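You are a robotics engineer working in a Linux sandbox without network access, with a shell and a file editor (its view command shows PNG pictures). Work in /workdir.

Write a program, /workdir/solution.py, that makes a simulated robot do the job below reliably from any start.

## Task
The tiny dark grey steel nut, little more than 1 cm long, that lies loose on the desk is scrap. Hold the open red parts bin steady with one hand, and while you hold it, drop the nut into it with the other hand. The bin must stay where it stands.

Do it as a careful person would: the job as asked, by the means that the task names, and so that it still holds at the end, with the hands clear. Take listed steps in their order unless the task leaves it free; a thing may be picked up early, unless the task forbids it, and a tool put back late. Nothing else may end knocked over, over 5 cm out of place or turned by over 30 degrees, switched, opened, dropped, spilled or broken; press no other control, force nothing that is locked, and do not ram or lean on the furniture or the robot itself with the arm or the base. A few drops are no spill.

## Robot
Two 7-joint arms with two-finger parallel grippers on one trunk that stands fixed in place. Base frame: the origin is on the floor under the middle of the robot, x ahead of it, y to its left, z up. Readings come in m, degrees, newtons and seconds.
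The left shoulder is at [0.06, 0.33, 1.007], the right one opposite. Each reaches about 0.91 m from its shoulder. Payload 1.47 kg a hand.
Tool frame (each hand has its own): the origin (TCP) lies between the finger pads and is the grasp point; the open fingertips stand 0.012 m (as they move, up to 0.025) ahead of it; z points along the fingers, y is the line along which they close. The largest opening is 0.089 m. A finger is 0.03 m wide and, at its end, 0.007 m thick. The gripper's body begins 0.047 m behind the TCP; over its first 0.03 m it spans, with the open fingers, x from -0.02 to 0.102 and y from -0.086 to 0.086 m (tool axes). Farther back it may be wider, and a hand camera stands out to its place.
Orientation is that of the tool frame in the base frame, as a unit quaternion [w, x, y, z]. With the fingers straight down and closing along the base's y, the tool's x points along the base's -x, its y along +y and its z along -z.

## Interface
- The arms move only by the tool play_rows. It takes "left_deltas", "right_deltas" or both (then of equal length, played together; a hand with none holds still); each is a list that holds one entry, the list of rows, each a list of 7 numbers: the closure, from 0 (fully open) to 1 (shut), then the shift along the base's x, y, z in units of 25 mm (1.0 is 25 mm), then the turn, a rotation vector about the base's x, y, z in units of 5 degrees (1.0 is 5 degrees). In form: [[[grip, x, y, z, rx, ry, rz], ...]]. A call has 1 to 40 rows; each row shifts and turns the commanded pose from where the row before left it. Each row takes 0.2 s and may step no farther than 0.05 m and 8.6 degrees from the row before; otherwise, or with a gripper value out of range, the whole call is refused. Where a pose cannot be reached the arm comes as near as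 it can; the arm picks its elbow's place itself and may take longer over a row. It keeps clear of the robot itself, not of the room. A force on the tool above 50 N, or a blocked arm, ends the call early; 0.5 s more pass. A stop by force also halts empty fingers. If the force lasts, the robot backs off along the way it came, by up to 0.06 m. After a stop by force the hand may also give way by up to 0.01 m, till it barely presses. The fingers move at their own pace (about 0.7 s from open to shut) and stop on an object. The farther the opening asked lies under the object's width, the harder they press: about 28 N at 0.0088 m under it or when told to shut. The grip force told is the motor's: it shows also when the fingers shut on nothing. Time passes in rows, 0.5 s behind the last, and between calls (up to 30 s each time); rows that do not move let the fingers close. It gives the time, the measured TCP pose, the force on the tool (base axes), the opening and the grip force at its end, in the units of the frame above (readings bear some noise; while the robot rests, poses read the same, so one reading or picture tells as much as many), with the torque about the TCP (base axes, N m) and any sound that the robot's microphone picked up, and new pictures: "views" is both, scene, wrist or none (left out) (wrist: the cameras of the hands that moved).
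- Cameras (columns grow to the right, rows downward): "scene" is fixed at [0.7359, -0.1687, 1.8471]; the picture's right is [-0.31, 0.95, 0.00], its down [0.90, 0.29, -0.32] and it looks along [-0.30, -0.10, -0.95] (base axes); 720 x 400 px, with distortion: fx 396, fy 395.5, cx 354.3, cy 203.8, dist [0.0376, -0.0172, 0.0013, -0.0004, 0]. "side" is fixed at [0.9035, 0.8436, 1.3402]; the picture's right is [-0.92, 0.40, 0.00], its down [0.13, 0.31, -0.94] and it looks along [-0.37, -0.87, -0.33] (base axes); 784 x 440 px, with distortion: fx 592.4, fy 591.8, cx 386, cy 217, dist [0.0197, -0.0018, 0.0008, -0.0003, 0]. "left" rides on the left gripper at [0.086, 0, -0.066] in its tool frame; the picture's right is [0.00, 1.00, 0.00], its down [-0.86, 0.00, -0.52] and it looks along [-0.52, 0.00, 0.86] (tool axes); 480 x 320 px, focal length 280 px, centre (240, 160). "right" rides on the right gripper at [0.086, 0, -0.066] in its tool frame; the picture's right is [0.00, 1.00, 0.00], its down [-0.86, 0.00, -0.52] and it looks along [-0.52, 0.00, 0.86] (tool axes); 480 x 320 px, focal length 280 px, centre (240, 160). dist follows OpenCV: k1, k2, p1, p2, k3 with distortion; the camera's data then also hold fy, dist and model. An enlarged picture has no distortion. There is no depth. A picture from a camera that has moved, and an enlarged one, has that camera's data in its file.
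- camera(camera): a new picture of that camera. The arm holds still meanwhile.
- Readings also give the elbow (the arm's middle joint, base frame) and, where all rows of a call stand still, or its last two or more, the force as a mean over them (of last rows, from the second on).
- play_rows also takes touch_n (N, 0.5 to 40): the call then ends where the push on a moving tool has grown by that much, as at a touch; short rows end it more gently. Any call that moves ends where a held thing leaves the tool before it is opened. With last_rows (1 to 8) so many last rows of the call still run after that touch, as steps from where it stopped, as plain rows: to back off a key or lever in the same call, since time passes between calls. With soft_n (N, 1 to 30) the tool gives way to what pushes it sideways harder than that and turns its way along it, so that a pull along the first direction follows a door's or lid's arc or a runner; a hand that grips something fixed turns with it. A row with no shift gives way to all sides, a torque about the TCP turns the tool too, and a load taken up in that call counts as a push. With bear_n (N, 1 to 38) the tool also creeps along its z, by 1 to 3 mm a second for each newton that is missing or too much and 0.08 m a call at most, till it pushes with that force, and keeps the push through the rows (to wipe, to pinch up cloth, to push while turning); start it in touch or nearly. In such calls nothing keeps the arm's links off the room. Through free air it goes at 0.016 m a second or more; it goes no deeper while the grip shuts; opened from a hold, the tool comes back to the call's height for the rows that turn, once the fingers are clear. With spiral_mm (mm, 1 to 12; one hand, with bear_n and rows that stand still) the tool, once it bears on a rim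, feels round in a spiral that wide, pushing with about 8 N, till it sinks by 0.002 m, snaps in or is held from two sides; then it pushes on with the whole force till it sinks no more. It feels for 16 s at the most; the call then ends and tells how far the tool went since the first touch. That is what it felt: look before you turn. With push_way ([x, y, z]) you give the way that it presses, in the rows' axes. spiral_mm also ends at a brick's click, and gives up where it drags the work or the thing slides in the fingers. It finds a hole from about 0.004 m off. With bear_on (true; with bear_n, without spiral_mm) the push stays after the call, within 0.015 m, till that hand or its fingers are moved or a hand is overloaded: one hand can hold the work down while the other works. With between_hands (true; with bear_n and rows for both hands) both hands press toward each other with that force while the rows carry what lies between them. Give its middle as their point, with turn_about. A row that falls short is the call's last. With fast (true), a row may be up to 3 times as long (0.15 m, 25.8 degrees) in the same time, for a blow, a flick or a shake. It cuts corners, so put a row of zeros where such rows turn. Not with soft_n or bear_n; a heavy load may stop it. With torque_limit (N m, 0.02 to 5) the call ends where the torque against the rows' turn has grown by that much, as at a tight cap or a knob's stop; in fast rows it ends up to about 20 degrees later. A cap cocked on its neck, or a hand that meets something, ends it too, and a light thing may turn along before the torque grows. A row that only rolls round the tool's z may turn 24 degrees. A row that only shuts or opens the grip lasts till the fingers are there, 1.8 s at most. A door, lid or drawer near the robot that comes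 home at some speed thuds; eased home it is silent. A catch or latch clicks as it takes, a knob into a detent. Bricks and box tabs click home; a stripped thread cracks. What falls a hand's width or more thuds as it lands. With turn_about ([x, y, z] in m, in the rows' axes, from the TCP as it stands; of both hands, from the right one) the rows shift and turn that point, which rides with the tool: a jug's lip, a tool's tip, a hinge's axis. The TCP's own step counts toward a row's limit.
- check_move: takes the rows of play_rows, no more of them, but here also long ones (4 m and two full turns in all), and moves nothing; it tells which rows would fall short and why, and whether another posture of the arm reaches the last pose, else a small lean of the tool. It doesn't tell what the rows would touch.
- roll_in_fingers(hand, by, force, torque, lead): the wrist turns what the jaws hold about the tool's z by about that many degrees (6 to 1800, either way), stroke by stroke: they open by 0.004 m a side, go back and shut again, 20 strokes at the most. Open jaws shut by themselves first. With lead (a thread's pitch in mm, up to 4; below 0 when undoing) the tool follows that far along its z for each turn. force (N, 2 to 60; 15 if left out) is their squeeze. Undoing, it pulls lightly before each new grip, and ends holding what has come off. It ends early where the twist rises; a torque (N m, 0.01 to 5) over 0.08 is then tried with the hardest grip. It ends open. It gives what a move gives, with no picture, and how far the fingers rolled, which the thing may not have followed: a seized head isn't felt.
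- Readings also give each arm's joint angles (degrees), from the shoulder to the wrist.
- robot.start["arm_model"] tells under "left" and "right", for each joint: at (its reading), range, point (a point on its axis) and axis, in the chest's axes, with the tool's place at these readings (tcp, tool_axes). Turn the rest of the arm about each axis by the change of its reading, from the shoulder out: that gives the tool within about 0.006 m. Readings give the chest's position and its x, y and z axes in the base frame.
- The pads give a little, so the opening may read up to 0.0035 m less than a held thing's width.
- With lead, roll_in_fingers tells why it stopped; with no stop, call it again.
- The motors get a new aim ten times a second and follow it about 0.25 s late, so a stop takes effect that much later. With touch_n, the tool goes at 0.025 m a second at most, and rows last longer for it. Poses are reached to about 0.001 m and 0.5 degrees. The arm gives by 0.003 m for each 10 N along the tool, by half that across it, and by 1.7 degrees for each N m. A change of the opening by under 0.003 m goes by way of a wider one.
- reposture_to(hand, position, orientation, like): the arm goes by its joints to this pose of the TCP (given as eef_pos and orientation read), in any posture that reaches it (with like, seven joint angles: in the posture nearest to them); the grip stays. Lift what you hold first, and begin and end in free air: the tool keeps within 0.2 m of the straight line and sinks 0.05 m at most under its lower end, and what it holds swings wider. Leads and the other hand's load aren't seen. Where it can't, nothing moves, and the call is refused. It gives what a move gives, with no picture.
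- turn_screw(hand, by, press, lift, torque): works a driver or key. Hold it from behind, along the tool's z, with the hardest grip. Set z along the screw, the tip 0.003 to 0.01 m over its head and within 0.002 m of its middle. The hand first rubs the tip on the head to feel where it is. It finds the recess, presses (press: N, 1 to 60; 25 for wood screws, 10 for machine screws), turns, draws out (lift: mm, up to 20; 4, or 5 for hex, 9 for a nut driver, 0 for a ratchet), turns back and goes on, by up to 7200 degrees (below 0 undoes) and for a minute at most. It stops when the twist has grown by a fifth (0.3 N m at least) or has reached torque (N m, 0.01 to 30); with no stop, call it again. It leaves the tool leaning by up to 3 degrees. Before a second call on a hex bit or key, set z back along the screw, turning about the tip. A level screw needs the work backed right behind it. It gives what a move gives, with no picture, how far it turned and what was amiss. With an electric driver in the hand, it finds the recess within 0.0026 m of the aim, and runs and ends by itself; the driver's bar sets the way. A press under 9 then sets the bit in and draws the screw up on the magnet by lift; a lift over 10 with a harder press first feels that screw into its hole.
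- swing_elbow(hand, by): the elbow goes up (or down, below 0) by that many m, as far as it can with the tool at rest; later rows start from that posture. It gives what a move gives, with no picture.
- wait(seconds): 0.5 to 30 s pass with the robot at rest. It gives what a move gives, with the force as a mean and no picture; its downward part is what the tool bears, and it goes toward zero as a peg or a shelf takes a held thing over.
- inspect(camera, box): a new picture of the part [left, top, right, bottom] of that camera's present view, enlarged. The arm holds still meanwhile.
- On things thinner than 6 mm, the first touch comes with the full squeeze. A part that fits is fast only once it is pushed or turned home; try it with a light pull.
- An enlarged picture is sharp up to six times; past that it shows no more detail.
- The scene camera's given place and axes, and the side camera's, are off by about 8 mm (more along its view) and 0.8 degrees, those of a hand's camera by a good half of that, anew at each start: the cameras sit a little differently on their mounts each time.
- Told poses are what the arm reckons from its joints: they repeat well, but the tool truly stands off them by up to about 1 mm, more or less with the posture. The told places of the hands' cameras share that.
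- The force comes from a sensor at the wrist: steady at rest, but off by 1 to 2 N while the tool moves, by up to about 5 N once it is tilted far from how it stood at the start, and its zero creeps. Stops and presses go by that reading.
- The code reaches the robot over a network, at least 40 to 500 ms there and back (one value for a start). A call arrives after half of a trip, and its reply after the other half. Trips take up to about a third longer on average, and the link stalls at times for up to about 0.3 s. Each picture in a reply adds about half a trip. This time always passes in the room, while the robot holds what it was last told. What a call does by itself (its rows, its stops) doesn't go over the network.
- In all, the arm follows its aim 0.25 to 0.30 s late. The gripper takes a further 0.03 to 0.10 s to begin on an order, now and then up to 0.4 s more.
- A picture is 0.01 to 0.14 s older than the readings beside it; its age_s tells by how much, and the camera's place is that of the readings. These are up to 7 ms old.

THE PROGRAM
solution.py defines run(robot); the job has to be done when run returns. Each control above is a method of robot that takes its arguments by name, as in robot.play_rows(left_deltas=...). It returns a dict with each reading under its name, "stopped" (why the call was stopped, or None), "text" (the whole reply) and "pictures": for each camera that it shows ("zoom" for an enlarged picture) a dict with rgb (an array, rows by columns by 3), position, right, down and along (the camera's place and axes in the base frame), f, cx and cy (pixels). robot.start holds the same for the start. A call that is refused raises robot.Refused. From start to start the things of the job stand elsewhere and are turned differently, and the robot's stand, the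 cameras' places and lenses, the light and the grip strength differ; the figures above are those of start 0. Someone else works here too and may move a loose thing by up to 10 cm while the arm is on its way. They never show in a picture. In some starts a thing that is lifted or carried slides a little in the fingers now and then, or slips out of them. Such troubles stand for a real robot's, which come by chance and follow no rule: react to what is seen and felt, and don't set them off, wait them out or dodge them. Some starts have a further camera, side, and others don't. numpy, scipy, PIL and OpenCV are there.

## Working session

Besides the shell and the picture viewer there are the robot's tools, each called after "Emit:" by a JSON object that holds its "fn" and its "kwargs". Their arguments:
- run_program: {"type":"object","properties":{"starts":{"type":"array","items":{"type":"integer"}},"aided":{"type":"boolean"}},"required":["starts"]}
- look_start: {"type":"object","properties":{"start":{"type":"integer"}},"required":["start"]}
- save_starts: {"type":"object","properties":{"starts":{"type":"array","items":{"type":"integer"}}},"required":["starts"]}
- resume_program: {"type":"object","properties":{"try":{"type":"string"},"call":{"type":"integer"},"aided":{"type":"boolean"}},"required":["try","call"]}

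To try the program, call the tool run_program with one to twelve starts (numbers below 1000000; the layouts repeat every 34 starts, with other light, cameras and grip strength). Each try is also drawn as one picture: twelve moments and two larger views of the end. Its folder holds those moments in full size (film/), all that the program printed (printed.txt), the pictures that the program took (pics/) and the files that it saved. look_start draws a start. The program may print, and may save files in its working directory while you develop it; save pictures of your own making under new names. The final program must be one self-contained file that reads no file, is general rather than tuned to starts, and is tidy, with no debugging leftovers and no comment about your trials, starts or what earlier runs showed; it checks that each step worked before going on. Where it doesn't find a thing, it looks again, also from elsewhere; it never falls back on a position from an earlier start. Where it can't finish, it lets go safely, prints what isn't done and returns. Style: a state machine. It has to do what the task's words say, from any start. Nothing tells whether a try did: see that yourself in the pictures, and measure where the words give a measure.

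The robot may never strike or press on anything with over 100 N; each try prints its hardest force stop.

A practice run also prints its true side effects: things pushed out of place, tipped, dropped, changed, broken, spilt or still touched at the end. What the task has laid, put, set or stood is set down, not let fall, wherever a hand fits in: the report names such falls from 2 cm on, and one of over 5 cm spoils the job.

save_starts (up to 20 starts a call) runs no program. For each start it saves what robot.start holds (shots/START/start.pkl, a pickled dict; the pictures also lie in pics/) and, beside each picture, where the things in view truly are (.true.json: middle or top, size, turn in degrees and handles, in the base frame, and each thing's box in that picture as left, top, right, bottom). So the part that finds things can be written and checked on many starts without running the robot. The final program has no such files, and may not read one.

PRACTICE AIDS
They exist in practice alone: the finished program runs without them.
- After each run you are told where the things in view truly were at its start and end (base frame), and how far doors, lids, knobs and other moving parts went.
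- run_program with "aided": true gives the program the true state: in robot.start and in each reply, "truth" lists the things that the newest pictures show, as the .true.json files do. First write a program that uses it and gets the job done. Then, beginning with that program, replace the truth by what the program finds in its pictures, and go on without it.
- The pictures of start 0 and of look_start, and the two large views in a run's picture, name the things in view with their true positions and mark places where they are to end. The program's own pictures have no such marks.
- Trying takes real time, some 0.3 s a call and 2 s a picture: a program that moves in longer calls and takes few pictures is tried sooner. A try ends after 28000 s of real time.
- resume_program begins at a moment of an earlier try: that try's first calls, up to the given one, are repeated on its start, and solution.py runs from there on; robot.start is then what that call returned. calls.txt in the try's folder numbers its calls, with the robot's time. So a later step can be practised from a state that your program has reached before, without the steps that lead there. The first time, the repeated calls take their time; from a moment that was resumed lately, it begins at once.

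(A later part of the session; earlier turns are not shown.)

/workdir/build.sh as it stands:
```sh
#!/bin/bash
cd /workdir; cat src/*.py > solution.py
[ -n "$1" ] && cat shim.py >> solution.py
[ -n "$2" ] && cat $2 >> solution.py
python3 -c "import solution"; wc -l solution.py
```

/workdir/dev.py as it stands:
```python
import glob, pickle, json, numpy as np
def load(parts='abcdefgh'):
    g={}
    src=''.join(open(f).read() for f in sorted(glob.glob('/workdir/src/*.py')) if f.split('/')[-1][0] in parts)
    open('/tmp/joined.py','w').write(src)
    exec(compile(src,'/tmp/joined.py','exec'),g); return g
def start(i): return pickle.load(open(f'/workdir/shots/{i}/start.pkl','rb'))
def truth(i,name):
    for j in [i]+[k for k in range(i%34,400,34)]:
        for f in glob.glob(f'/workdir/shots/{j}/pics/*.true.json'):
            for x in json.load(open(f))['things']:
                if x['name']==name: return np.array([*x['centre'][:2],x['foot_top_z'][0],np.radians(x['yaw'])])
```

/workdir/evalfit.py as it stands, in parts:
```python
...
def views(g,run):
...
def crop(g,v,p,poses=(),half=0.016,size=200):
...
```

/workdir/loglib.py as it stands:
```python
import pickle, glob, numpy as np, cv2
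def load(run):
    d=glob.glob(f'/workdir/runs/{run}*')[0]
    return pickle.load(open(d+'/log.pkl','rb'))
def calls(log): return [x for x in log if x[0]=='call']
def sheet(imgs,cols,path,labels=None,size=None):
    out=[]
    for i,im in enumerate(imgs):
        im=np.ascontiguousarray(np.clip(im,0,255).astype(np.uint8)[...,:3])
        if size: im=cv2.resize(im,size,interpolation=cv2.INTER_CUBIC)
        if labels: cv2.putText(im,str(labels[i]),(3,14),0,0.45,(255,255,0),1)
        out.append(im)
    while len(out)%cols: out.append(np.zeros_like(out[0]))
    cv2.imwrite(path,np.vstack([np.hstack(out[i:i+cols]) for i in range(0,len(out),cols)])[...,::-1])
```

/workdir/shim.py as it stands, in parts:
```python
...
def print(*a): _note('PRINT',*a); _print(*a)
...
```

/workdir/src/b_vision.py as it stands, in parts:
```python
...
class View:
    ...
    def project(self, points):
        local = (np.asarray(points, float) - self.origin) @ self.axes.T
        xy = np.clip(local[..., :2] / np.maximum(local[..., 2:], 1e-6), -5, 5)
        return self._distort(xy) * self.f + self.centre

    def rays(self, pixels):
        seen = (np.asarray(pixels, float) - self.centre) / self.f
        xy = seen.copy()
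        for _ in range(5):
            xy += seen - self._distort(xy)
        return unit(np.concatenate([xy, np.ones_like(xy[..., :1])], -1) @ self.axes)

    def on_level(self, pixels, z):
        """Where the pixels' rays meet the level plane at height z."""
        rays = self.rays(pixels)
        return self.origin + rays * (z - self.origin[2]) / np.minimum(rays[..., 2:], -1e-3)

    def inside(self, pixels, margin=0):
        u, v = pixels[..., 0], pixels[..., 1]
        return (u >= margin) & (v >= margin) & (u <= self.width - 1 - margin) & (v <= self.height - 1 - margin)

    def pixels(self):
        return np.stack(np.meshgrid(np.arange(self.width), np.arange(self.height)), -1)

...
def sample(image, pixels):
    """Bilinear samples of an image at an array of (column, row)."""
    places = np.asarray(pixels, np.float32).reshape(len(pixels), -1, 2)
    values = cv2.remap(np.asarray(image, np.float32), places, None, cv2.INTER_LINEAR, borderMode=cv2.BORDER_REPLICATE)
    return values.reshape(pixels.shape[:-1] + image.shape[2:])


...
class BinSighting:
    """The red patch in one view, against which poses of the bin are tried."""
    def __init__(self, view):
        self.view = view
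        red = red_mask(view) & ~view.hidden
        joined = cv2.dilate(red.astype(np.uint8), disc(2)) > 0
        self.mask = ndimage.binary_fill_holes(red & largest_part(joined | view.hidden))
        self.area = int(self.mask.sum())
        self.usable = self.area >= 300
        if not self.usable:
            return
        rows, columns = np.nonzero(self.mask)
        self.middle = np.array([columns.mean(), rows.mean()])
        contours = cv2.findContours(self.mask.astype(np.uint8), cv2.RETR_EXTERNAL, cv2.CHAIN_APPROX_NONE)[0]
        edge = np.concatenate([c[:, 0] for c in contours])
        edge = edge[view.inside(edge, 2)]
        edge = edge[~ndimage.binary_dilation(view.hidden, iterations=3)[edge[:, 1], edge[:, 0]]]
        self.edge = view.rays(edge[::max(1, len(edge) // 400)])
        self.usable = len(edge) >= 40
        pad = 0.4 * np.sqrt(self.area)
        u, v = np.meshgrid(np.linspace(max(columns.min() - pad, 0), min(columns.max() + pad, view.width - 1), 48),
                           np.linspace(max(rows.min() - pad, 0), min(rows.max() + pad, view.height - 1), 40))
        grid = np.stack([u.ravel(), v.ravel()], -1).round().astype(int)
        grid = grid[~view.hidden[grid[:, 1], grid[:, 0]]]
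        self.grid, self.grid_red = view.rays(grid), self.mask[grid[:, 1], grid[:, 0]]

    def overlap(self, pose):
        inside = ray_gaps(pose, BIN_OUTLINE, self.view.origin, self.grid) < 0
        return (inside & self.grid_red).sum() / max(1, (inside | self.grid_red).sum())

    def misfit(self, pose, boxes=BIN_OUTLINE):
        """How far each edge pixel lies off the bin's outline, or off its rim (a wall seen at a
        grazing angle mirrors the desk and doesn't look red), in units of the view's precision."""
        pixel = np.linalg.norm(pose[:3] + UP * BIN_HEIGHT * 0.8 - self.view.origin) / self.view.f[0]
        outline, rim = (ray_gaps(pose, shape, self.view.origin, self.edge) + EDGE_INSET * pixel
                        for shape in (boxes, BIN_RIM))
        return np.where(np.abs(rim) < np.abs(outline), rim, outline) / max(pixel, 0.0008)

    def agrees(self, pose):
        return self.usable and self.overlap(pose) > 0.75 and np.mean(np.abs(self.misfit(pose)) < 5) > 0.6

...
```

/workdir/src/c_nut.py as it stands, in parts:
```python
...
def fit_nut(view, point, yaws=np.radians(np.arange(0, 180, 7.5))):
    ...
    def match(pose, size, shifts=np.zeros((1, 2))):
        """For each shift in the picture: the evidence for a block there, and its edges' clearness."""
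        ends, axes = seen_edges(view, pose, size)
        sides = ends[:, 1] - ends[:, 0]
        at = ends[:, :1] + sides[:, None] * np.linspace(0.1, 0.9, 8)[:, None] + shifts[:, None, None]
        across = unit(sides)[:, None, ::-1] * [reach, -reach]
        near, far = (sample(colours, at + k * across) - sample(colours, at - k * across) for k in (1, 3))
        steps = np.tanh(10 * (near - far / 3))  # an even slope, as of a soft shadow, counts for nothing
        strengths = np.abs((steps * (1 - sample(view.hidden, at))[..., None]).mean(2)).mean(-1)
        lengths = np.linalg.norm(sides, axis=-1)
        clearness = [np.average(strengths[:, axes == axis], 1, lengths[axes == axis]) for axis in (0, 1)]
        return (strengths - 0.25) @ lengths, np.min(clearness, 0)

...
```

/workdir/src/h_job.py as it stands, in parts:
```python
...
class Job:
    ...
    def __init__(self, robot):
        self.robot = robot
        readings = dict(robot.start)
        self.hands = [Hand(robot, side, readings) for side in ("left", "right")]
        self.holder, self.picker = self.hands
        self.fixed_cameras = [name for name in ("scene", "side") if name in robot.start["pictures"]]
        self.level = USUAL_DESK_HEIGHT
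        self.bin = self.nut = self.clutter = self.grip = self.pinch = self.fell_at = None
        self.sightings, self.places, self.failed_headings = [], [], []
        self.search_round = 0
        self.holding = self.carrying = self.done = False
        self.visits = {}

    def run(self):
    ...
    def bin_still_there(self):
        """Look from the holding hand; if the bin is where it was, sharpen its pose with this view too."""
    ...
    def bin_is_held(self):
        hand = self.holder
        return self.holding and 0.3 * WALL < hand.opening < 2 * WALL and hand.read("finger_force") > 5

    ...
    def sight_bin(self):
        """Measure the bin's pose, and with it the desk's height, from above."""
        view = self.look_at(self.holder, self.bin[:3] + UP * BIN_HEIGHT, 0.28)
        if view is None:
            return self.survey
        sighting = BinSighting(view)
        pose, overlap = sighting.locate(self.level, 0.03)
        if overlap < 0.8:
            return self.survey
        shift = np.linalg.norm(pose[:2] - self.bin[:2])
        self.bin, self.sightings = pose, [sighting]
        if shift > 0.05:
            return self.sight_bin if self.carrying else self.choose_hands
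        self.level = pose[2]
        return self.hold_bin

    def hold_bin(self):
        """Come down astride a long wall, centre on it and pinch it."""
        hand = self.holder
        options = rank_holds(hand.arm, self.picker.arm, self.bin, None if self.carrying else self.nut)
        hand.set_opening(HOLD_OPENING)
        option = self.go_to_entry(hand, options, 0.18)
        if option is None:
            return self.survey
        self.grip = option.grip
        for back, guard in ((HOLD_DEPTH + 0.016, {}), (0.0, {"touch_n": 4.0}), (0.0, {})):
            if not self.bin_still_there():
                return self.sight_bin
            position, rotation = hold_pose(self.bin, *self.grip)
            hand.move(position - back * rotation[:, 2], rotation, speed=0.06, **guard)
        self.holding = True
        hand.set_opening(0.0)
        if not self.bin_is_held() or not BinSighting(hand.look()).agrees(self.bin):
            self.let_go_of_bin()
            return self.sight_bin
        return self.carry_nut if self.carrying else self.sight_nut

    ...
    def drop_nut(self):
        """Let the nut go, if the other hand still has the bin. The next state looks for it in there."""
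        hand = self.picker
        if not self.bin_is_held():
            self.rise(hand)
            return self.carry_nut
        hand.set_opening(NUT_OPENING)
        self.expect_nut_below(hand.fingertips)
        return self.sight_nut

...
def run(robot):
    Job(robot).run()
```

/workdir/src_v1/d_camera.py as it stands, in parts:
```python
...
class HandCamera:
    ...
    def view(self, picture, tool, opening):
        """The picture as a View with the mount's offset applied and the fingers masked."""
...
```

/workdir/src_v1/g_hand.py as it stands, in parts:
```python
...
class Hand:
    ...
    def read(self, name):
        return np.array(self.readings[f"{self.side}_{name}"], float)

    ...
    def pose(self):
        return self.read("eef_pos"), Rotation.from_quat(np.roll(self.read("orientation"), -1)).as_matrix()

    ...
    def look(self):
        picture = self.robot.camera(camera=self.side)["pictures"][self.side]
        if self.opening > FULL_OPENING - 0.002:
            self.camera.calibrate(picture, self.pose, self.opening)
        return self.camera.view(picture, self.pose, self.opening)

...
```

Emit:
{"fn": "run_program", "kwargs": {"starts": [0,1,6,17,22,32], "aided": true}}

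```text
start 0: the program ran to its end; ended at 337 s after 157 calls; force stops 0; side effects: none; picture: runs/006_start0/film.png
truly, at the start (base frame, m): reject bin middle [0.597, -0.034, 0.812], turned -161.0 degrees; conveyor clamp knob middle [0.324, -0.631, 0.794], turned to 0.0 degrees (shut 0.0, open 180.0); panel clamp knob middle [0.376, -0.631, 0.794], turned to -0.0 degrees (shut 0.0, open 180.0); red stop button middle [0.249, -0.604, 0.746], slid to -0.0 (shut 0.0, open 0.002); green start button middle [0.282, -0.604, 0.746], slid to -0.0 (shut 0.0, open 0.002); console clamp knob middle [0.024, -0.631, 0.793], turned to -0.0 degrees (shut 0.0, open 180.0); mode key switch middle [0.249, -0.577, 0.727], turned to 0.0 degrees (shut 0.0, open 90.0); grey reset button middle [0.282, -0.594, 0.72], slid to -0.0 (shut 0.0, open 0.002); sorting clamp knob middle [-0.027, -0.631, 0.794], turned to 0.0 degrees (shut 0.0, open 180.0); emergency stop switch middle [0.411, -0.54, 0.725], slid to 0.0 (shut 0.0, open 0.006)
truly, at the end (base frame, m): reject bin middle [0.597, -0.034, 0.812], turned -161.0 degrees; panel clamp knob middle [0.376, -0.631, 0.794], turned to -0.0 degrees (shut 0.0, open 180.0); conveyor clamp knob middle [0.324, -0.631, 0.794], turned to 0.0 degrees (shut 0.0, open 180.0); emergency stop switch middle [0.411, -0.54, 0.725], slid to 0.0 (shut 0.0, open 0.006)
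truly, parts that move: conveyor clamp knob turns from 0 (shut) to 180 (open) degrees: 0 at the start, 0 to 0 on the way, 0 at the end; panel clamp knob turns from 0 (shut) to 180 (open) degrees: -0 at the start, -0 to -0 on the way, -0 at the end; red stop button slides from 0 (shut) to 2 (open) mm: -0 at the start, -0 to -0 on the way, -0 at the end; green start button slides from 0 (shut) to 2 (open) mm: -0 at the start, -0 to -0 on the way, -0 at the end; console clamp knob turns from 0 (shut) to 180 (open) degrees: -0 at the start, -0 to -0 on the way, -0 at the end; mode key switch turns from 0 (shut) to 90 (open) degrees: 0 at the start, 0 to 0 on the way, 0 at the end; grey reset button slides from 0 (shut) to 2 (open) mm: -0 at the start, -0 to -0 on the way, -0 at the end; sorting clamp knob turns from 0 (shut) to 180 (open) degrees: 0 at the start, 0 to 0 on the way, 0 at the end
Giving up: too many tries at sight_bin.
Not done: the nut was not seen in the bin.

start 1: the program ran to its end; ended at 140 s after 84 calls; force stops 0; side effects: none; picture: runs/006_start1/film.png
truly, at the start (base frame, m): slot nut middle [0.657, -0.4, 0.753], turned 168.0 degrees; reject bin middle [0.649, 0.034, 0.812], turned -164.0 degrees
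truly, at the end (base frame, m): slot nut middle [0.656, 0.01, 0.757], turned -164.0 degrees; reject bin middle [0.647, 0.035, 0.812], turned -164.0 degrees; conveyor clamp knob middle [0.374, -0.581, 0.794], turned to 0.0 degrees (shut 0.0, open 180.0); panel clamp knob middle [0.426, -0.581, 0.794], turned to -0.0 degrees (shut 0.0, open 180.0); green start button middle [0.332, -0.554, 0.746], slid to -0.0 (shut 0.0, open 0.002); red stop button middle [0.299, -0.554, 0.746], slid to -0.0 (shut 0.0, open 0.002); emergency stop switch middle [0.461, -0.49, 0.725], slid to 0.0 (shut 0.0, open 0.006); mode key switch middle [0.299, -0.527, 0.727], turned to 0.0 degrees (shut 0.0, open 90.0); grey reset button middle [0.332, -0.544, 0.72], slid to -0.0 (shut 0.0, open 0.002)
truly, parts that move: conveyor clamp knob turns from 0 (shut) to 180 (open) degrees: 0 at the start, 0 to 0 on the way, 0 at the end; panel clamp knob turns from 0 (shut) to 180 (open) degrees: -0 at the start, -0 to -0 on the way, -0 at the end; green start button slides from 0 (shut) to 2 (open) mm: -0 at the start, -0 to -0 on the way, -0 at the end; red stop button slides from 0 (shut) to 2 (open) mm: -0 at the start, -0 to -0 on the way, -0 at the end; emergency stop switch slides from 0 (shut) to 6 (open) mm: 0 at the start, 0 to 0 on the way, 0 at the end; mode key switch turns from 0 (shut) to 90 (open) degrees: 0 at the start, 0 to 0 on the way, 0 at the end; grey reset button slides from 0 (shut) to 2 (open) mm: -0 at the start, -0 to -0 on the way, -0 at the end; laptop's lid turns from 0 (shut) to 130 (open) degrees: -0 at the start, -0 to -0 on the way, -0 at the end
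carry_nut: stopped in row 19 (right hand): the held thing left the tool; the commanded pose is now the measured one
The nut slipped out of the fingers.
Done: the nut is in the bin.

start 6: the program ran to its end; ended at 80 s after 46 calls; force stops 0; side effects: none; picture: runs/006_start6/film.png
truly, at the start (base frame, m): slot nut middle [0.921, -0.317, 0.753], turned -164.0 degrees; reject bin middle [0.678, 0.158, 0.812], turned 52.0 degrees; conveyor clamp knob middle [0.374, -0.531, 0.794], turned to 0.0 degrees (shut 0.0, open 180.0); panel clamp knob middle [0.426, -0.531, 0.794], turned to -0.0 degrees (shut 0.0, open 180.0); green start button middle [0.332, -0.504, 0.746], slid to -0.0 (shut 0.0, open 0.002); red stop button middle [0.299, -0.504, 0.746], slid to -0.0 (shut 0.0, open 0.002); grey reset button middle [0.332, -0.494, 0.72], slid to -0.0 (shut 0.0, open 0.002); mode key switch middle [0.299, -0.477, 0.727], turned to 0.0 degrees (shut 0.0, open 90.0)
truly, at the end (base frame, m): slot nut middle [0.675, 0.132, 0.76], turned -132.0 degrees; reject bin middle [0.677, 0.158, 0.812], turned 52.0 degrees; conveyor clamp knob middle [0.374, -0.531, 0.794], turned to 0.0 degrees (shut 0.0, open 180.0); panel clamp knob middle [0.426, -0.531, 0.794], turned to -0.0 degrees (shut 0.0, open 180.0); green start button middle [0.332, -0.504, 0.746], slid to -0.0 (shut 0.0, open 0.002); red stop button middle [0.299, -0.504, 0.746], slid to -0.0 (shut 0.0, open 0.002); mode key switch middle [0.299, -0.477, 0.727], turned to 0.0 degrees (shut 0.0, open 90.0); emergency stop switch middle [0.461, -0.44, 0.725], slid to 0.0 (shut 0.0, open 0.006); grey reset button middle [0.332, -0.494, 0.72], slid to -0.0 (shut 0.0, open 0.002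)
truly, parts that move: conveyor clamp knob turns from 0 (shut) to 180 (open) degrees: 0 at the start, 0 to 0 on the way, 0 at the end; panel clamp knob turns from 0 (shut) to 180 (open) degrees: -0 at the start, -0 to -0 on the way, -0 at the end; green start button slides from 0 (shut) to 2 (open) mm: -0 at the start, -0 to -0 on the way, -0 at the end; red stop button slides from 0 (shut) to 2 (open) mm: -0 at the start, -0 to -0 on the way, -0 at the end; grey reset button slides from 0 (shut) to 2 (open) mm: -0 at the start, -0 to -0 on the way, -0 at the end; mode key switch turns from 0 (shut) to 90 (open) degrees: 0 at the start, 0 to 0 on the way, 0 at the end; emergency stop switch slides from 0 (shut) to 6 (open) mm: 0 at the start, 0 to 0 on the way, 0 at the end; feed clamp knob turns from 0 (shut) to 180 (open) degrees: -0 at the start, -0 to -0 on the way, -0 at the end
The nut slipped out of the fingers.
Done: the nut is in the bin.

start 17: the program ran to its end; ended at 95 s after 50 calls; force stops 0; side effects: none; picture: runs/006_start17/film.png
truly, at the start (base frame, m): reject bin middle [0.633, 0.112, 0.812], turned 167.0 degrees; conveyor clamp knob middle [0.374, -0.581, 0.794], turned to 0.0 degrees (shut 0.0, open 180.0); panel clamp knob middle [0.426, -0.581, 0.794], turned to -0.0 degrees (shut 0.0, open 180.0)
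truly, at the end (base frame, m): slot nut middle [0.643, 0.111, 0.757], turned 2.0 degrees; reject bin middle [0.633, 0.112, 0.812], turned 167.0 degrees; conveyor clamp knob middle [0.374, -0.581, 0.794], turned to 0.0 degrees (shut 0.0, open 180.0); panel clamp knob middle [0.426, -0.581, 0.794], turned to -0.0 degrees (shut 0.0, open 180.0); green start button middle [0.332, -0.554, 0.746], slid to -0.0 (shut 0.0, open 0.002); red stop button middle [0.299, -0.554, 0.746], slid to -0.0 (shut 0.0, open 0.002); emergency stop switch middle [0.461, -0.49, 0.725], slid to 0.0 (shut 0.0, open 0.006); mode key switch middle [0.299, -0.526, 0.727], turned to 0.0 degrees (shut 0.0, open 90.0); grey reset button middle [0.332, -0.543, 0.72], slid to -0.0 (shut 0.0, open 0.002)
truly, parts that move: conveyor clamp knob turns from 0 (shut) to 180 (open) degrees: 0 at the start, 0 to 0 on the way, 0 at the end; panel clamp knob turns from 0 (shut) to 180 (open) degrees: -0 at the start, -0 to -0 on the way, -0 at the end; green start button slides from 0 (shut) to 2 (open) mm: -0 at the start, -0 to -0 on the way, -0 at the end; red stop button slides from 0 (shut) to 2 (open) mm: -0 at the start, -0 to -0 on the way, -0 at the end; emergency stop switch slides from 0 (shut) to 6 (open) mm: 0 at the start, 0 to 0 on the way, 0 at the end; mode key switch turns from 0 (shut) to 90 (open) degrees: 0 at the start, 0 to 0 on the way, 0 at the end; grey reset button slides from 0 (shut) to 2 (open) mm: -0 at the start, -0 to -0 on the way, -0 at the end; laptop's lid turns from 0 (shut) to 130 (open) degrees: -0 at the start, -0 to -0 on the way, -0 at the end
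Done: the nut is in the bin.

start 22: the program ran to its end; ended at 256 s after 118 calls; force stops 0; side effects: none; picture: runs/006_start22/film.png
truly, at the start (base frame, m): slot nut middle [0.681, -0.382, 0.753], turned 122.0 degrees; reject bin middle [0.597, -0.203, 0.812], turned 169.0 degrees; panel clamp knob middle [0.376, -0.581, 0.794], turned to -0.0 degrees (shut 0.0, open 180.0); conveyor clamp knob middle [0.324, -0.581, 0.794], turned to 0.0 degrees (shut 0.0, open 180.0); emergency stop switch middle [0.411, -0.49, 0.725], slid to 0.0 (shut 0.0, open 0.006); green start button middle [0.282, -0.554, 0.746], slid to -0.0 (shut 0.0, open 0.002); red stop button middle [0.249, -0.554, 0.746], slid to -0.0 (shut 0.0, open 0.002)
truly, at the end (base frame, m): slot nut middle [0.681, -0.382, 0.753], turned 122.0 degrees; reject bin middle [0.597, -0.203, 0.812], turned 169.0 degrees; panel clamp knob middle [0.376, -0.581, 0.794], turned to -0.0 degrees (shut 0.0, open 180.0); conveyor clamp knob middle [0.324, -0.581, 0.794], turned to 0.0 degrees (shut 0.0, open 180.0); emergency stop switch middle [0.411, -0.49, 0.725], slid to 0.0 (shut 0.0, open 0.006); green start button middle [0.282, -0.554, 0.746], slid to -0.0 (shut 0.0, open 0.002); red stop button middle [0.249, -0.554, 0.746], slid to -0.0 (shut 0.0, open 0.002); mode key switch middle [0.249, -0.527, 0.727], turned to 0.0 degrees (shut 0.0, open 90.0); grey reset button middle [0.282, -0.544, 0.72], slid to -0.0 (shut 0.0, open 0.002)
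truly, parts that move: panel clamp knob turns from 0 (shut) to 180 (open) degrees: -0 at the start, -0 to -0 on the way, -0 at the end; conveyor clamp knob turns from 0 (shut) to 180 (open) degrees: 0 at the start, 0 to 0 on the way, 0 at the end; emergency stop switch slides from 0 (shut) to 6 (open) mm: 0 at the start, 0 to 0 on the way, 0 at the end; green start button slides from 0 (shut) to 2 (open) mm: -0 at the start, -0 to -0 on the way, -0 at the end; red stop button slides from 0 (shut) to 2 (open) mm: -0 at the start, -0 to -0 on the way, -0 at the end; mode key switch turns from 0 (shut) to 90 (open) degrees: 0 at the start, 0 to 0 on the way, 0 at the end; grey reset button slides from 0 (shut) to 2 (open) mm: -0 at the start, -0 to -0 on the way, -0 at the end; laptop's lid turns from 0 (shut) to 130 (open) degrees: -0 at the start, -0 to -0 on the way, -0 at the end
Giving up: too many tries at sight_bin.
Not done: the nut was not seen in the bin.

start 32: the program ran to its end; ended at 317 s after 200 calls; force stops 0; side effects: none; picture: runs/006_start32/film.png
truly, at the start (base frame, m): slot nut middle [0.861, 0.125, 0.753], turned -115.0 degrees; reject bin middle [0.506, -0.182, 0.812], turned 79.0 degrees; blue barrel cap middle [0.5, 0.61, 0.778], turned -90.0 degrees; black workpiece middle [0.485, 0.51, 0.765], turned -90.0 degrees; red cylinder barrel middle [0.5, 0.61, 0.762], turned -90.0 degrees; blue barrel cap middle [0.5, 0.69, 0.778], turned -90.0 degrees; red workpiece middle [0.485, 0.45, 0.766], turned -90.0 degrees; black workpiece middle [0.545, 0.51, 0.765], turned -90.0 degrees; silver cylinder barrel middle [0.5, 0.69, 0.762], turned -90.0 degrees; black workpiece middle [0.483, 0.785, 0.799], turned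 -90.0 degrees; red workpiece middle [0.545, 0.45, 0.766], turned -90.0 degrees; silver workpiece middle [0.485, 0.39, 0.766], turned -90.0 degrees; black cylinder barrel middle [0.58, 0.61, 0.762], turned -90.0 degrees; grey workpiece pallet middle [0.545, 0.45, 0.756], turned -90.0 degrees; black workpiece middle [0.605, 0.51, 0.765], turned -90.0 degrees
truly, at the end (base frame, m): slot nut middle [0.861, 0.125, 0.753], turned -115.0 degrees; reject bin middle [0.508, -0.184, 0.812], turned 77.0 degrees; silver workpiece middle [0.485, 0.39, 0.766], turned -90.0 degrees; red workpiece middle [0.485, 0.45, 0.766], turned -90.0 degrees; black workpiece middle [0.485, 0.51, 0.765], turned -90.0 degrees; silver workpiece middle [0.545, 0.39, 0.766], turned -90.0 degrees; red workpiece middle [0.545, 0.45, 0.766], turned -90.0 degrees; cross screwdriver middle [0.485, 0.21, 0.765], turned -87.0 degrees; grey workpiece pallet middle [0.545, 0.45, 0.756], turned -90.0 degrees; black workpiece middle [0.545, 0.51, 0.765], turned -90.0 degrees; silver workpiece middle [0.605, 0.39, 0.766], turned -90.0 degrees; blue barrel cap middle [0.5, 0.61, 0.778], turned -90.0 degrees; red workpiece middle [0.605, 0.45, 0.766], turned -90.0 degrees; red cylinder barrel middle [0.5, 0.61, 0.762], turned -90.0 degrees
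truly, parts that move: laptop's lid turns from 0 (shut) to 130 (open) degrees: -0 at the start, -0 to -0 on the way, -0 at the end
Giving up: too many tries at sight_bin.
Not done: the nut was not seen in the bin.
```

```bash
cd /workdir && python3 rep.py 6 | cut -c1-600; for s in 0 22 32; do echo "== $s"; head -22 runs/006_start$s/trace.txt | cut -c1-160; done
```

```text
006_start0 t=337 sv ch sb hb[l 1mm z-2 1d] sb hb[l 2mm z-2 1d] sb hb[l 2mm z-2 1d] sb hb[l 1mm z-2 1d] sb hb[l 1mm z-2 0d] sb hb[l 1mm z-2 1d] sb hb[l 2mm z-2 0d] sb hb[l 1mm z-2 0d] sb hb[l 1mm z-2 1d] sb hb[l 1mm z-2 0d] sb hb[l 2mm z-2 0d] sb hb[l 1mm z-2 0d] sb hb[l 2mm z-2 0d] sb hb[l 1mm z-2 0d] F
006_start1 t=95 sv ch sb hb[l 1mm z-0 1d] sn(0.95/2/0) an(0.73/1/0)(0.53/1/1) gn[l56 o8.5] cn dn sn(0.91/1/0) F
006_start17 t=95 sv ch sb hb[l 1mm z-0 1d] sn(0.95/2/0) an(0.73/1/0)(0.53/1/1) gn[l56 o8.5] cn dn sn(0.91/1/0) F
006_start22 t=256 sv ch sb hb[l 2mm z-2 -0d] sb hb[l 2mm z-2 -0d] sb hb[l 2mm z-2 -0d] sb hb[l 2mm z-2 -0d] sb hb[l 2mm z-3 -0d] sb hb[l 1mm z-2 -0d] sb hb[l 1mm z-2 -0d] sb hb[l 2mm z-2 -0d] sb hb[l 1mm z-2 -0d] sb hb[l 2mm z-2 -0d] sb hb[l 1mm z-2 -0d] sb hb[l 1mm z-1 -0d] sb hb[l 1mm z-2 -0d] sb hb[l 1mm z-2 -0d] F
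006_start32 t=317 sv ch sb hb[r 1mm z-1 1d] sb hb[r 0mm z-1 0d] sb hb[r 0mm z-1 1d] sb hb[r 0mm z-1 0d] sb hb[r 1mm z-1 0d] sb hb[r 0mm z-1 0d] sb hb[r 0mm z-1 0d] sb hb[r 1mm z-1 0d] sb hb[r 1mm z-1 0d] sb hb[r 1mm z-1 0d] sb hb[r 1mm z-1 0d] sb hb[r 1mm z-1 1d] sb hb[r 0mm z-1 1d] sb hb[r 1mm z-1 1d] F
006_start6 t=80 sv ch sb hb[l 1mm z-3 0d] sn(0.87/1/0) an(0.91/2/1)(0.64/0/1) gn[l44 o8.0] cn LOST sn(0.64/1/33T90) F
== 0
>> survey t=0 call=0
>> choose_hands t=0 call=0
>> sight_bin t=8.3 call=2
>> hold_bin t=13.1 call=5
   bin_still_there True [0.597, -0.0326, 0.748, 3.4845]
   bin_still_there False [0.597, -0.0326, 0.748, 3.4845]
>> sight_bin t=27.7 call=11
>> hold_bin t=35.7 call=16
   bin_still_there True [0.5969, -0.0324, 0.7483, 3.4836]
   bin_still_there False [0.5969, -0.0324, 0.7483, 3.4836]
>> sight_bin t=50.5 call=22
>> hold_bin t=58.6 call=27
   bin_still_there True [0.5967, -0.0325, 0.7476, 3.4823]
   bin_still_there False [0.5967, -0.0325, 0.7476, 3.4823]
>> sight_bin t=73.7 call=33
>> hold_bin t=81.8 call=38
   bin_still_there True [0.5967, -0.0326, 0.7481, 3.4826]
   bin_still_there False [0.5967, -0.0326, 0.7481, 3.4826]
>> sight_bin t=96.9 call=44
>> hold_bin t=105.2 call=49
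   bin_still_there True [0.5968, -0.0325, 0.7485, 3.4808]
   bin_still_there False [0.5968, -0.0325, 0.7485, 3.4808]
== 22
>> survey t=0 call=0
>> choose_hands t=0 call=0
>> sight_bin t=9.2 call=2
>> hold_bin t=13.9 call=5
   bin_still_there False [0.5956, -0.2039, 0.7484, 2.9461]
>> sight_bin t=25.1 call=9
>> hold_bin t=31.0 call=13
   bin_still_there False [0.5957, -0.204, 0.7478, 2.9439]
>> sight_bin t=42.2 call=17
>> hold_bin t=48.3 call=21
   bin_still_there False [0.5957, -0.2038, 0.7479, 2.9425]
>> sight_bin t=59.5 call=25
>> hold_bin t=65.4 call=29
   bin_still_there False [0.5957, -0.2039, 0.7483, 2.9422]
>> sight_bin t=77.0 call=33
>> hold_bin t=83.0 call=37
   bin_still_there False [0.5959, -0.204, 0.7473, 2.9423]
>> sight_bin t=93.7 call=41
>> hold_bin t=99.7 call=45
   bin_still_there False [0.5958, -0.2036, 0.748, 2.9432]
>> sight_bin t=110.4 call=49
>> hold_bin t=116.5 call=53
== 32
>> survey t=0 call=0
>> choose_hands t=0 call=0
>> sight_bin t=9.0 call=2
>> hold_bin t=13.5 call=5
   bin_still_there True [0.5064, -0.1816, 0.749, 1.3757]
   bin_still_there True [0.5064, -0.1817, 0.749, 1.3771]
   bin_still_there True [0.5064, -0.1817, 0.749, 1.3764]
   bin_is_held True [0.5064, -0.1817, 0.749, 1.3764]
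>> sight_bin t=34.3 call=18
>> hold_bin t=39.2 call=22
   bin_still_there True [0.5069, -0.1816, 0.7491, 1.3711]
   bin_still_there True [0.5069, -0.1819, 0.7491, 1.3653]
   bin_still_there False [0.5069, -0.1819, 0.7491, 1.3653]
>> sight_bin t=52.4 call=30
>> hold_bin t=59.3 call=35
   bin_still_there True [0.5072, -0.182, 0.7489, 1.3655]
   bin_still_there True [0.5072, -0.1821, 0.749, 1.3704]
   bin_still_there False [0.5072, -0.1821, 0.749, 1.3704]
>> sight_bin t=73.0 call=43
>> hold_bin t=79.8 call=48
   bin_still_there True [0.507, -0.1819, 0.749, 1.3733]
   bin_still_there True [0.507, -0.1819, 0.7489, 1.3663]
```

```bash
cd /workdir && sed -i "s#d=glob.glob(f'/workdir/runs/{run}\*')\[0\]#d=sorted(glob.glob(f'/workdir/runs/{run}*'))[0]#" loglib.py && cat > t_bin.py <<'E'
import dev,sys
from evalfit import *
g=dev.load('abcde')
def show(run,ns):
    st,log=load(run); pose=[x for x in log if x[0]=='state' and x[1]=='hold_bin'][0][2]['bin']; out=[]
    for d in views(g,run):
        if d['n'] in ns:
            v=d['view']; s=g['BinSighting'](v); im=v.rgb.copy()
            model=(g['ray_gaps'](pose,g['BIN_OUTLINE'],v.origin,v.rays(v.pixels()).reshape(-1,3))<0).reshape(v.height,v.width)
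            im=np.ascontiguousarray(im.astype(np.uint8))
            for m,c in((model,(0,255,0)),(s.mask,(0,255,255))):
                cv2.drawContours(im,cv2.findContours(m.astype(np.uint8),cv2.RETR_LIST,cv2.CHAIN_APPROX_NONE)[0],-1,c,1)
            out.append((im,f"{run[4:]} {d['n']} ov{s.overlap(pose):.2f} e{np.mean(np.abs(s.misfit(pose))<5):.2f}"))
    return out
if __name__=='__main__':
    o=show('006_start0',(4,8,10))+show('006_start22',(4,8))+show('006_start32',(4,10,17,29))
    sheet([a for a,b in o],3,'pics/a.png',[b for a,b in o])
E
python3 t_bin.py; sed -n 1,20p runs/006_start32/calls.txt | cut -c1-80
```

```text
1 8.1 s reposture_to
2 9.0 s play_rows
3 12.6 s reposture_to
4 13.5 s play_rows
5 13.6 s camera
6 16.9 s play_rows
7 17.0 s check_move
8 20.8 s play_rows
9 20.9 s camera
10 22.9 s play_rows
11 23.0 s camera
12 26.1 s play_rows
13 26.2 s camera
14 28.3 s play_rows
15 30.0 s play_rows
16 30.1 s camera
17 31.5 s play_rows
18 34.3 s play_rows
19 35.9 s play_rows
20 38.2 s reposture_to
```

View /workdir/pics/a.png

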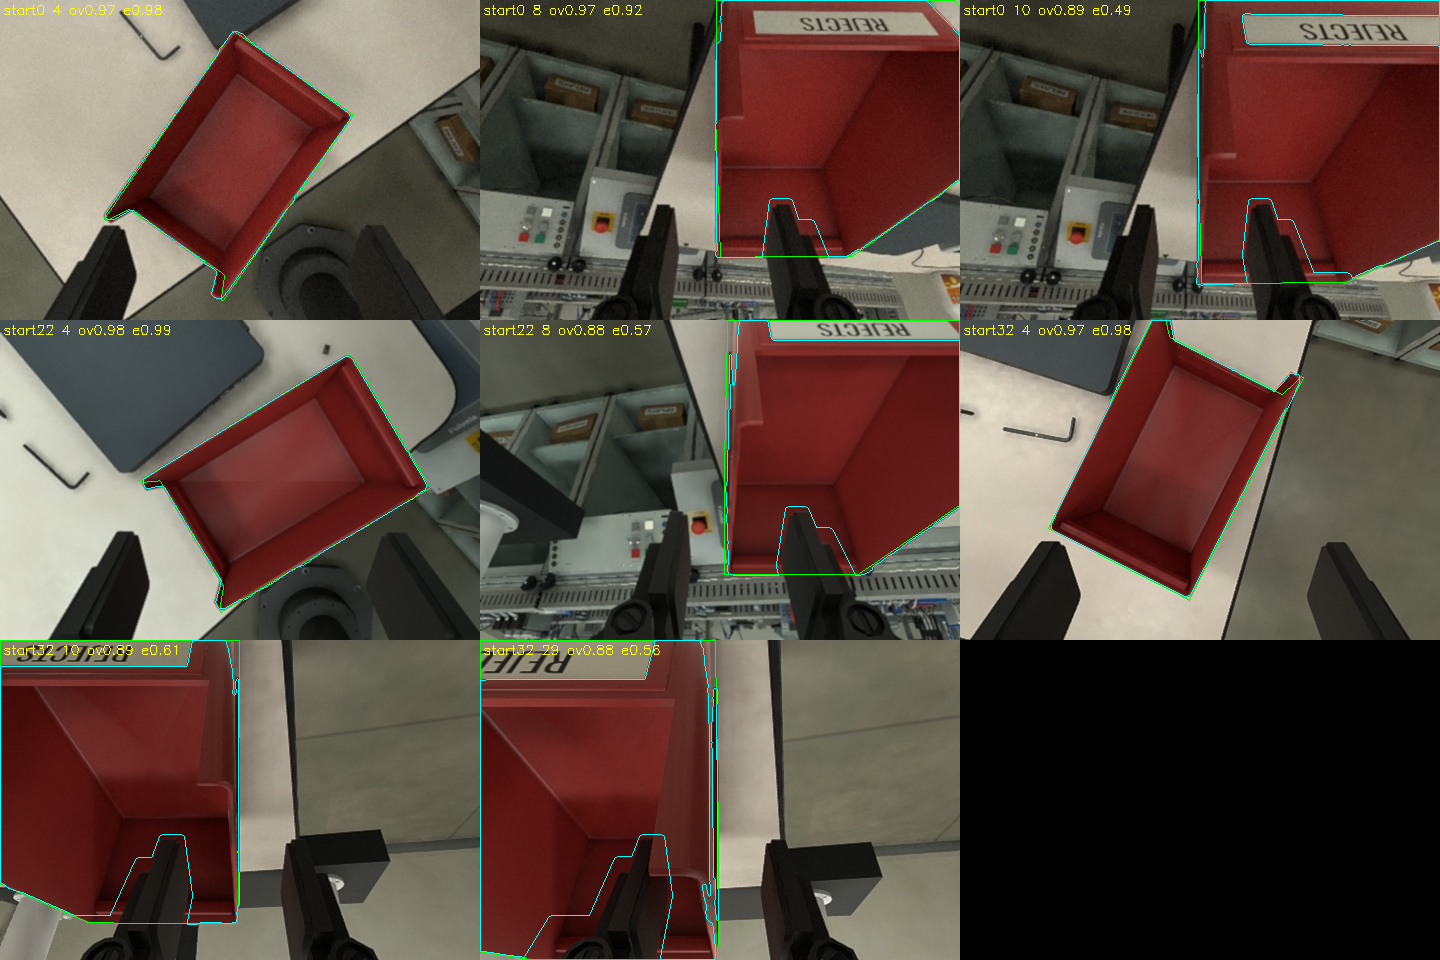

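```bash
cd /workdir && python3 - <<'E'
s=open('src/b_vision.py').read()
s=s.replace('''        edge = edge[view.inside(edge, 2)]
        edge = edge[~ndimage.binary_dilation(view.hidden, iterations=3)[edge[:, 1], edge[:, 0]]]
''','''        hull = cv2.fillConvexPoly(np.zeros(red.shape, np.uint8), cv2.convexHull(edge), 1) > 0
        bays = ndimage.binary_opening(hull & ~self.mask & ~view.hidden, iterations=2)
        cut_label = ndimage.binary_propagation(bays & ~view.inside(view.pixels(), 12), mask=bays)
        doubtful = ndimage.binary_dilation(view.hidden | cut_label, iterations=4)
        edge = edge[view.inside(edge, 2) & ~doubtful[edge[:, 1], edge[:, 0]]]
''')
s=s.replace("return self.usable and self.overlap(pose) > 0.75 and np.mean(np.abs(self.misfit(pose)) < 5) > 0.6","return self.usable and self.overlap(pose) > 0.7 and np.mean(np.abs(self.misfit(pose)) < 6) > 0.55")
open('src/b_vision.py','w').write(s)
s=open('src/h_job.py').read()
s=s.replace('''            if not self.bin_still_there():
                return self.sight_bin
''','''            if not self.bin_still_there() and not self.bin_stayed:
                return self.sight_bin
''')
s=s.replace('''        if not self.bin_is_held() or not BinSighting(hand.look()).agrees(self.bin):''','''        if not self.bin_is_held():''')
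s=s.replace('''        self.bin, self.sightings = pose, [sighting]
''','''        self.bin_stayed = bool(self.sightings) and shift < 0.004
        self.bin, self.sightings = pose, [sighting]
''')
s=s.replace("self.holding = self.carrying = self.done = False","self.bin_stayed = self.holding = self.carrying = self.done = False")
open('src/h_job.py','w').write(s)
E
python3 - <<'E'
import dev
from evalfit import *
g=dev.load('abcde')
for run in('006_start0','006_start22','006_start32','006_start1','006_start6','006_start17'):
    st,log=load(run); S=[x for x in log if x[0]=='state' and x[1]=='hold_bin'][0][2]; pose=S['bin']; o=[]
    for d in views(g,run):
        if d['side']==S['holder'] and d['n']<31:
            s=g['BinSighting'](d['view'])
            side=g['yaw_matrix'](pose[3])[:,0]
            o.append(f"{d['n']}:{s.overlap(pose):.2f}/{np.mean(np.abs(s.misfit(pose))<6):.2f}/{np.mean(np.abs(s.misfit(pose+[*(0.012*side),0]))<6):.2f}")
    print(run,*o)
for run in('006_start1','006_start6'):
    st,log=load(run); on=False
    for x in log:
        if x[0]=='note' and x[1].startswith('>>'): on=x[1].split()[1] in('grip_nut','carry_nut'); print(x[1]) if on else None
        if x[0]=='call' and on and x[1]=='play_rows':
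            r=x[3]; print('  ',r['clock'],len(x[2]['right_deltas'][0]),(r['stopped'] or '')[:60],r['right_eef_pos'],r['right_opening'],r['right_finger_force'],r.get('sound',''))
E
python3 rep.py 6 | grep -a "start1 "
```

```text
006_start0 4:0.97/0.98/0.44 8:0.97/0.92/0.30 10:0.89/0.99/0.38 15:0.97/0.98/0.44 19:0.98/0.93/0.29 21:0.90/0.98/0.38 26:0.97/0.98/0.43 30:0.97/0.93/0.32
006_start22 4:0.98/1.00/0.43 8:0.88/0.78/0.15 12:0.98/1.00/0.44 16:0.88/0.78/0.16 20:0.98/1.00/0.44 24:0.88/0.80/0.16 28:0.97/1.00/0.44
006_start32 4:0.97/1.00/0.25 8:0.91/0.96/0.16 10:0.89/0.88/0.23 12:0.89/0.91/0.16 15:0.88/0.86/0.21 21:0.96/0.98/0.44 25:0.91/0.96/0.19 27:0.89/0.89/0.20 29:0.88/0.75/0.23
006_start1 4:0.96/1.00/0.45 8:0.99/0.96/0.38 10:0.97/0.92/0.20 12:0.98/1.00/0.15 15:0.98/1.00/0.38
006_start6 4:0.98/0.99/0.43 8:0.99/1.00/0.38 10:0.98/1.00/0.23 12:0.96/1.00/0.00 15:0.97/1.00/0.00
006_start17 4:0.98/0.99/0.42 8:0.99/0.96/0.39 10:0.98/0.92/0.19 12:0.99/1.00/0.00 15:1.00/1.00/0.24
>> grip_nut t=57.9 call=42
   60.5 8  [0.6987, -0.3276, 0.7846] 0.0216 0.1 
   63.3 19 stopped in row 11 (right hand): the force on the tool change [0.6991, -0.3278, 0.7753] 0.0216 0.0 
   64.7 3  [0.6992, -0.3278, 0.7752] 0.0081 28.1 
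   66.4 5  [0.6988, -0.3279, 0.7852] 0.0081 28.3 
   69.6 13  [0.6987, -0.3285, 0.9249] 0.0081 28.1 
>> carry_nut t=69.6 call=47
   74.5 40 stopped in row 19 (right hand): the held thing left the tool [0.6923, -0.2189, 0.9348] 0.0 22.4 
>> grip_nut t=89.0 call=62
   91.7 8  [0.699, -0.1908, 0.7854] 0.0216 0.1 
   94.6 19 stopped in row 12 (right hand): the force on the tool change [0.6993, -0.1909, 0.7752] 0.0216 0.1 
   96.0 3  [0.6993, -0.1909, 0.7752] 0.0081 27.9 
   97.7 5  [0.6991, -0.1909, 0.7852] 0.0081 27.5 
   100.9 13  [0.6992, -0.1917, 0.9248] 0.0081 27.5 
>> carry_nut t=100.9 call=67
   108.5 32  [0.6088, -0.0029, 0.9576] 0.0081 28.0 
   109.7 3  [0.6115, -0.002, 0.9475] 0.0081 27.9 
   117.0 33  [0.6496, 0.0078, 0.8016] 0.0081 27.4 
>> grip_nut t=39.9 call=28
   42.8 8  [0.9144, -0.3182, 0.7851] 0.0216 0.1 
   45.4 19 stopped in row 10 (right hand): the force on the tool change [0.9147, -0.3184, 0.7784] 0.0216 0.1 
   46.9 3  [0.9147, -0.3185, 0.7786] 0.0084 25.2 
   48.6 5  [0.9149, -0.3192, 0.7883] 0.0084 25.3 
   51.8 13  [0.8197, -0.3387, 0.8885] 0.008 24.9 
>> carry_nut t=51.8 call=33
   59.9 36 stopped in row 36 (right hand): the held thing left the tool [0.6479, 0.1218, 0.9553] 0.0 20.2 
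006_start1 t=140 sv ch sb hb[l 1mm z-1 -0d] sn(0.84/1/0) an(0.89/0/0)(0.04/86/4) sn(0.45/0/1) an(0.91/1/0)(0.82/0/1) gn[l0 o8.1] cn REC LOST sn(0.65/1/1) an(0.90/0/3)(0.94/0/0) gn[l0 o8.1] cn dn sn(0.68/1/0) F
```

```bash
cd /workdir && python3 - <<'E'
import dev
from evalfit import *
g=dev.load('abcde')
ims=[];lab=[]
for run in('006_start1','006_start6','006_start17'):
    for d in views(g,run):
        t=d['truth']
        if d['kind']!='inspect' or t is None: continue
        v=d['view']; p=np.array([*t['centre'][:2],t['foot_top_z'][0]-0.001])
        if not v.inside(v.project(p),10): continue
        pose,c=g['fit_nut'](v,p)
        ims.append(crop(g,v,p,[(pose,(255,0,0))],half=0.011,size=240)); lab.append(f"{run[9:]} {d['n']} {c:.2f}")
sheet(ims,6,'pics/a.png',lab)
E
```

```text
(no output)
```

View /workdir/pics/a.png

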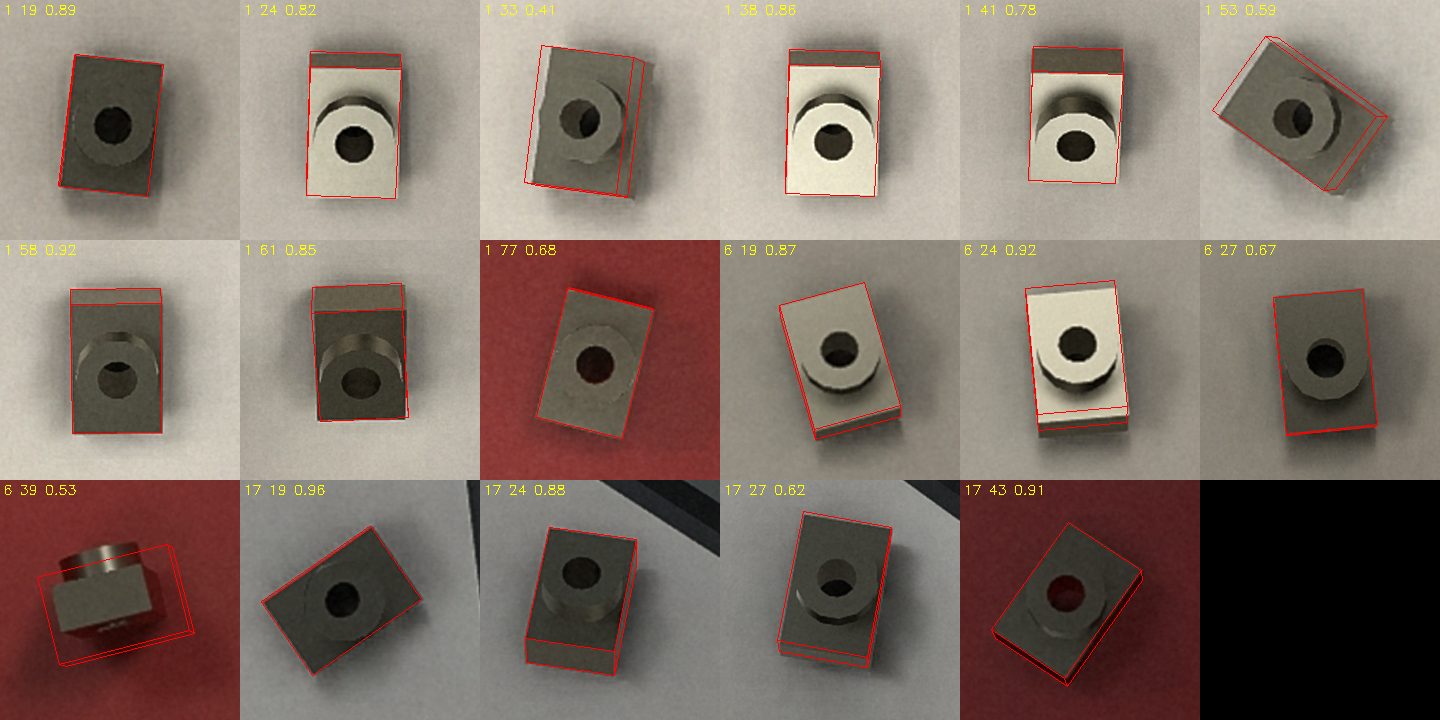

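```bash
cd /workdir && python3 - <<'E'
s=open('src/c_nut.py').read()
a=s.index("        near, far = (sample"); b=s.index("        strengths = ")
s=s[:a]+'''        before, step, after = np.diff([sample(colours, at + k * across) for k in (-3, -1, 1, 3)], axis=0)
        shadow_slope = np.where(np.abs(before) < np.abs(after), before, after)
        steps = np.tanh(10 * (step - shadow_slope))
'''+s[b:]
open('src/c_nut.py','w').write(s)
E
cat > t_fit.py <<'E'
import dev,sys,glob
from evalfit import *
g=dev.load('abcde'); rng=np.random.default_rng(0)
for run in sorted(r.split('/')[-1] for p in sys.argv[1:] for r in glob.glob(f'runs/{p}*')):
    o=[]
    for d in views(g,run):
        t=d['truth']
        if d['kind']!='inspect' or t is None: continue
        v=d['view']; p=np.array([*t['centre'][:2],t['foot_top_z'][0]-0.001])
        if not v.inside(v.project(p),10): continue
        pose,c=g['fit_nut'](v,p+[*rng.uniform(-.002,.002,2),0])
        c0=g['fit_nut'](v,v.on_level(v.project(p)+[130,0],p[2]))[1]
        o.append(f"{d['n']}:{c:.2f}/{np.linalg.norm(pose[:2]-p[:2])*1000:.0f}/{abs(np.degrees(g['wrap'](pose[3]-np.radians(t['yaw']),np.pi))):.0f}/{c0:.2f}")
    if o: print(run,*o)
E
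python3 t_fit.py 005 006; ./build.sh dbg
```

```text
005_start1 19:0.96/0/1/0.07 31:0.92/1/1/0.05 48:0.92/1/2/0.05 65:0.92/1/0/0.07 87:0.92/1/1/0.06
006_start1 19:0.97/1/0/0.07 24:0.88/1/1/0.07 33:0.57/1/1/0.04 38:0.86/1/4/0.03 41:0.80/1/2/0.04 53:0.71/1/0/0.06 58:0.99/1/1/0.03 61:0.95/0/2/0.11 77:0.76/1/1/0.18
006_start17 19:0.99/2/0/0.12 24:0.92/2/1/0.20 27:0.71/1/2/0.14 43:0.94/1/0/0.13
006_start6 19:0.90/0/0/0.07 24:0.97/0/2/0.03 27:0.87/0/1/0.06 39:0.60/1/31/0.13
1418 solution.py
```

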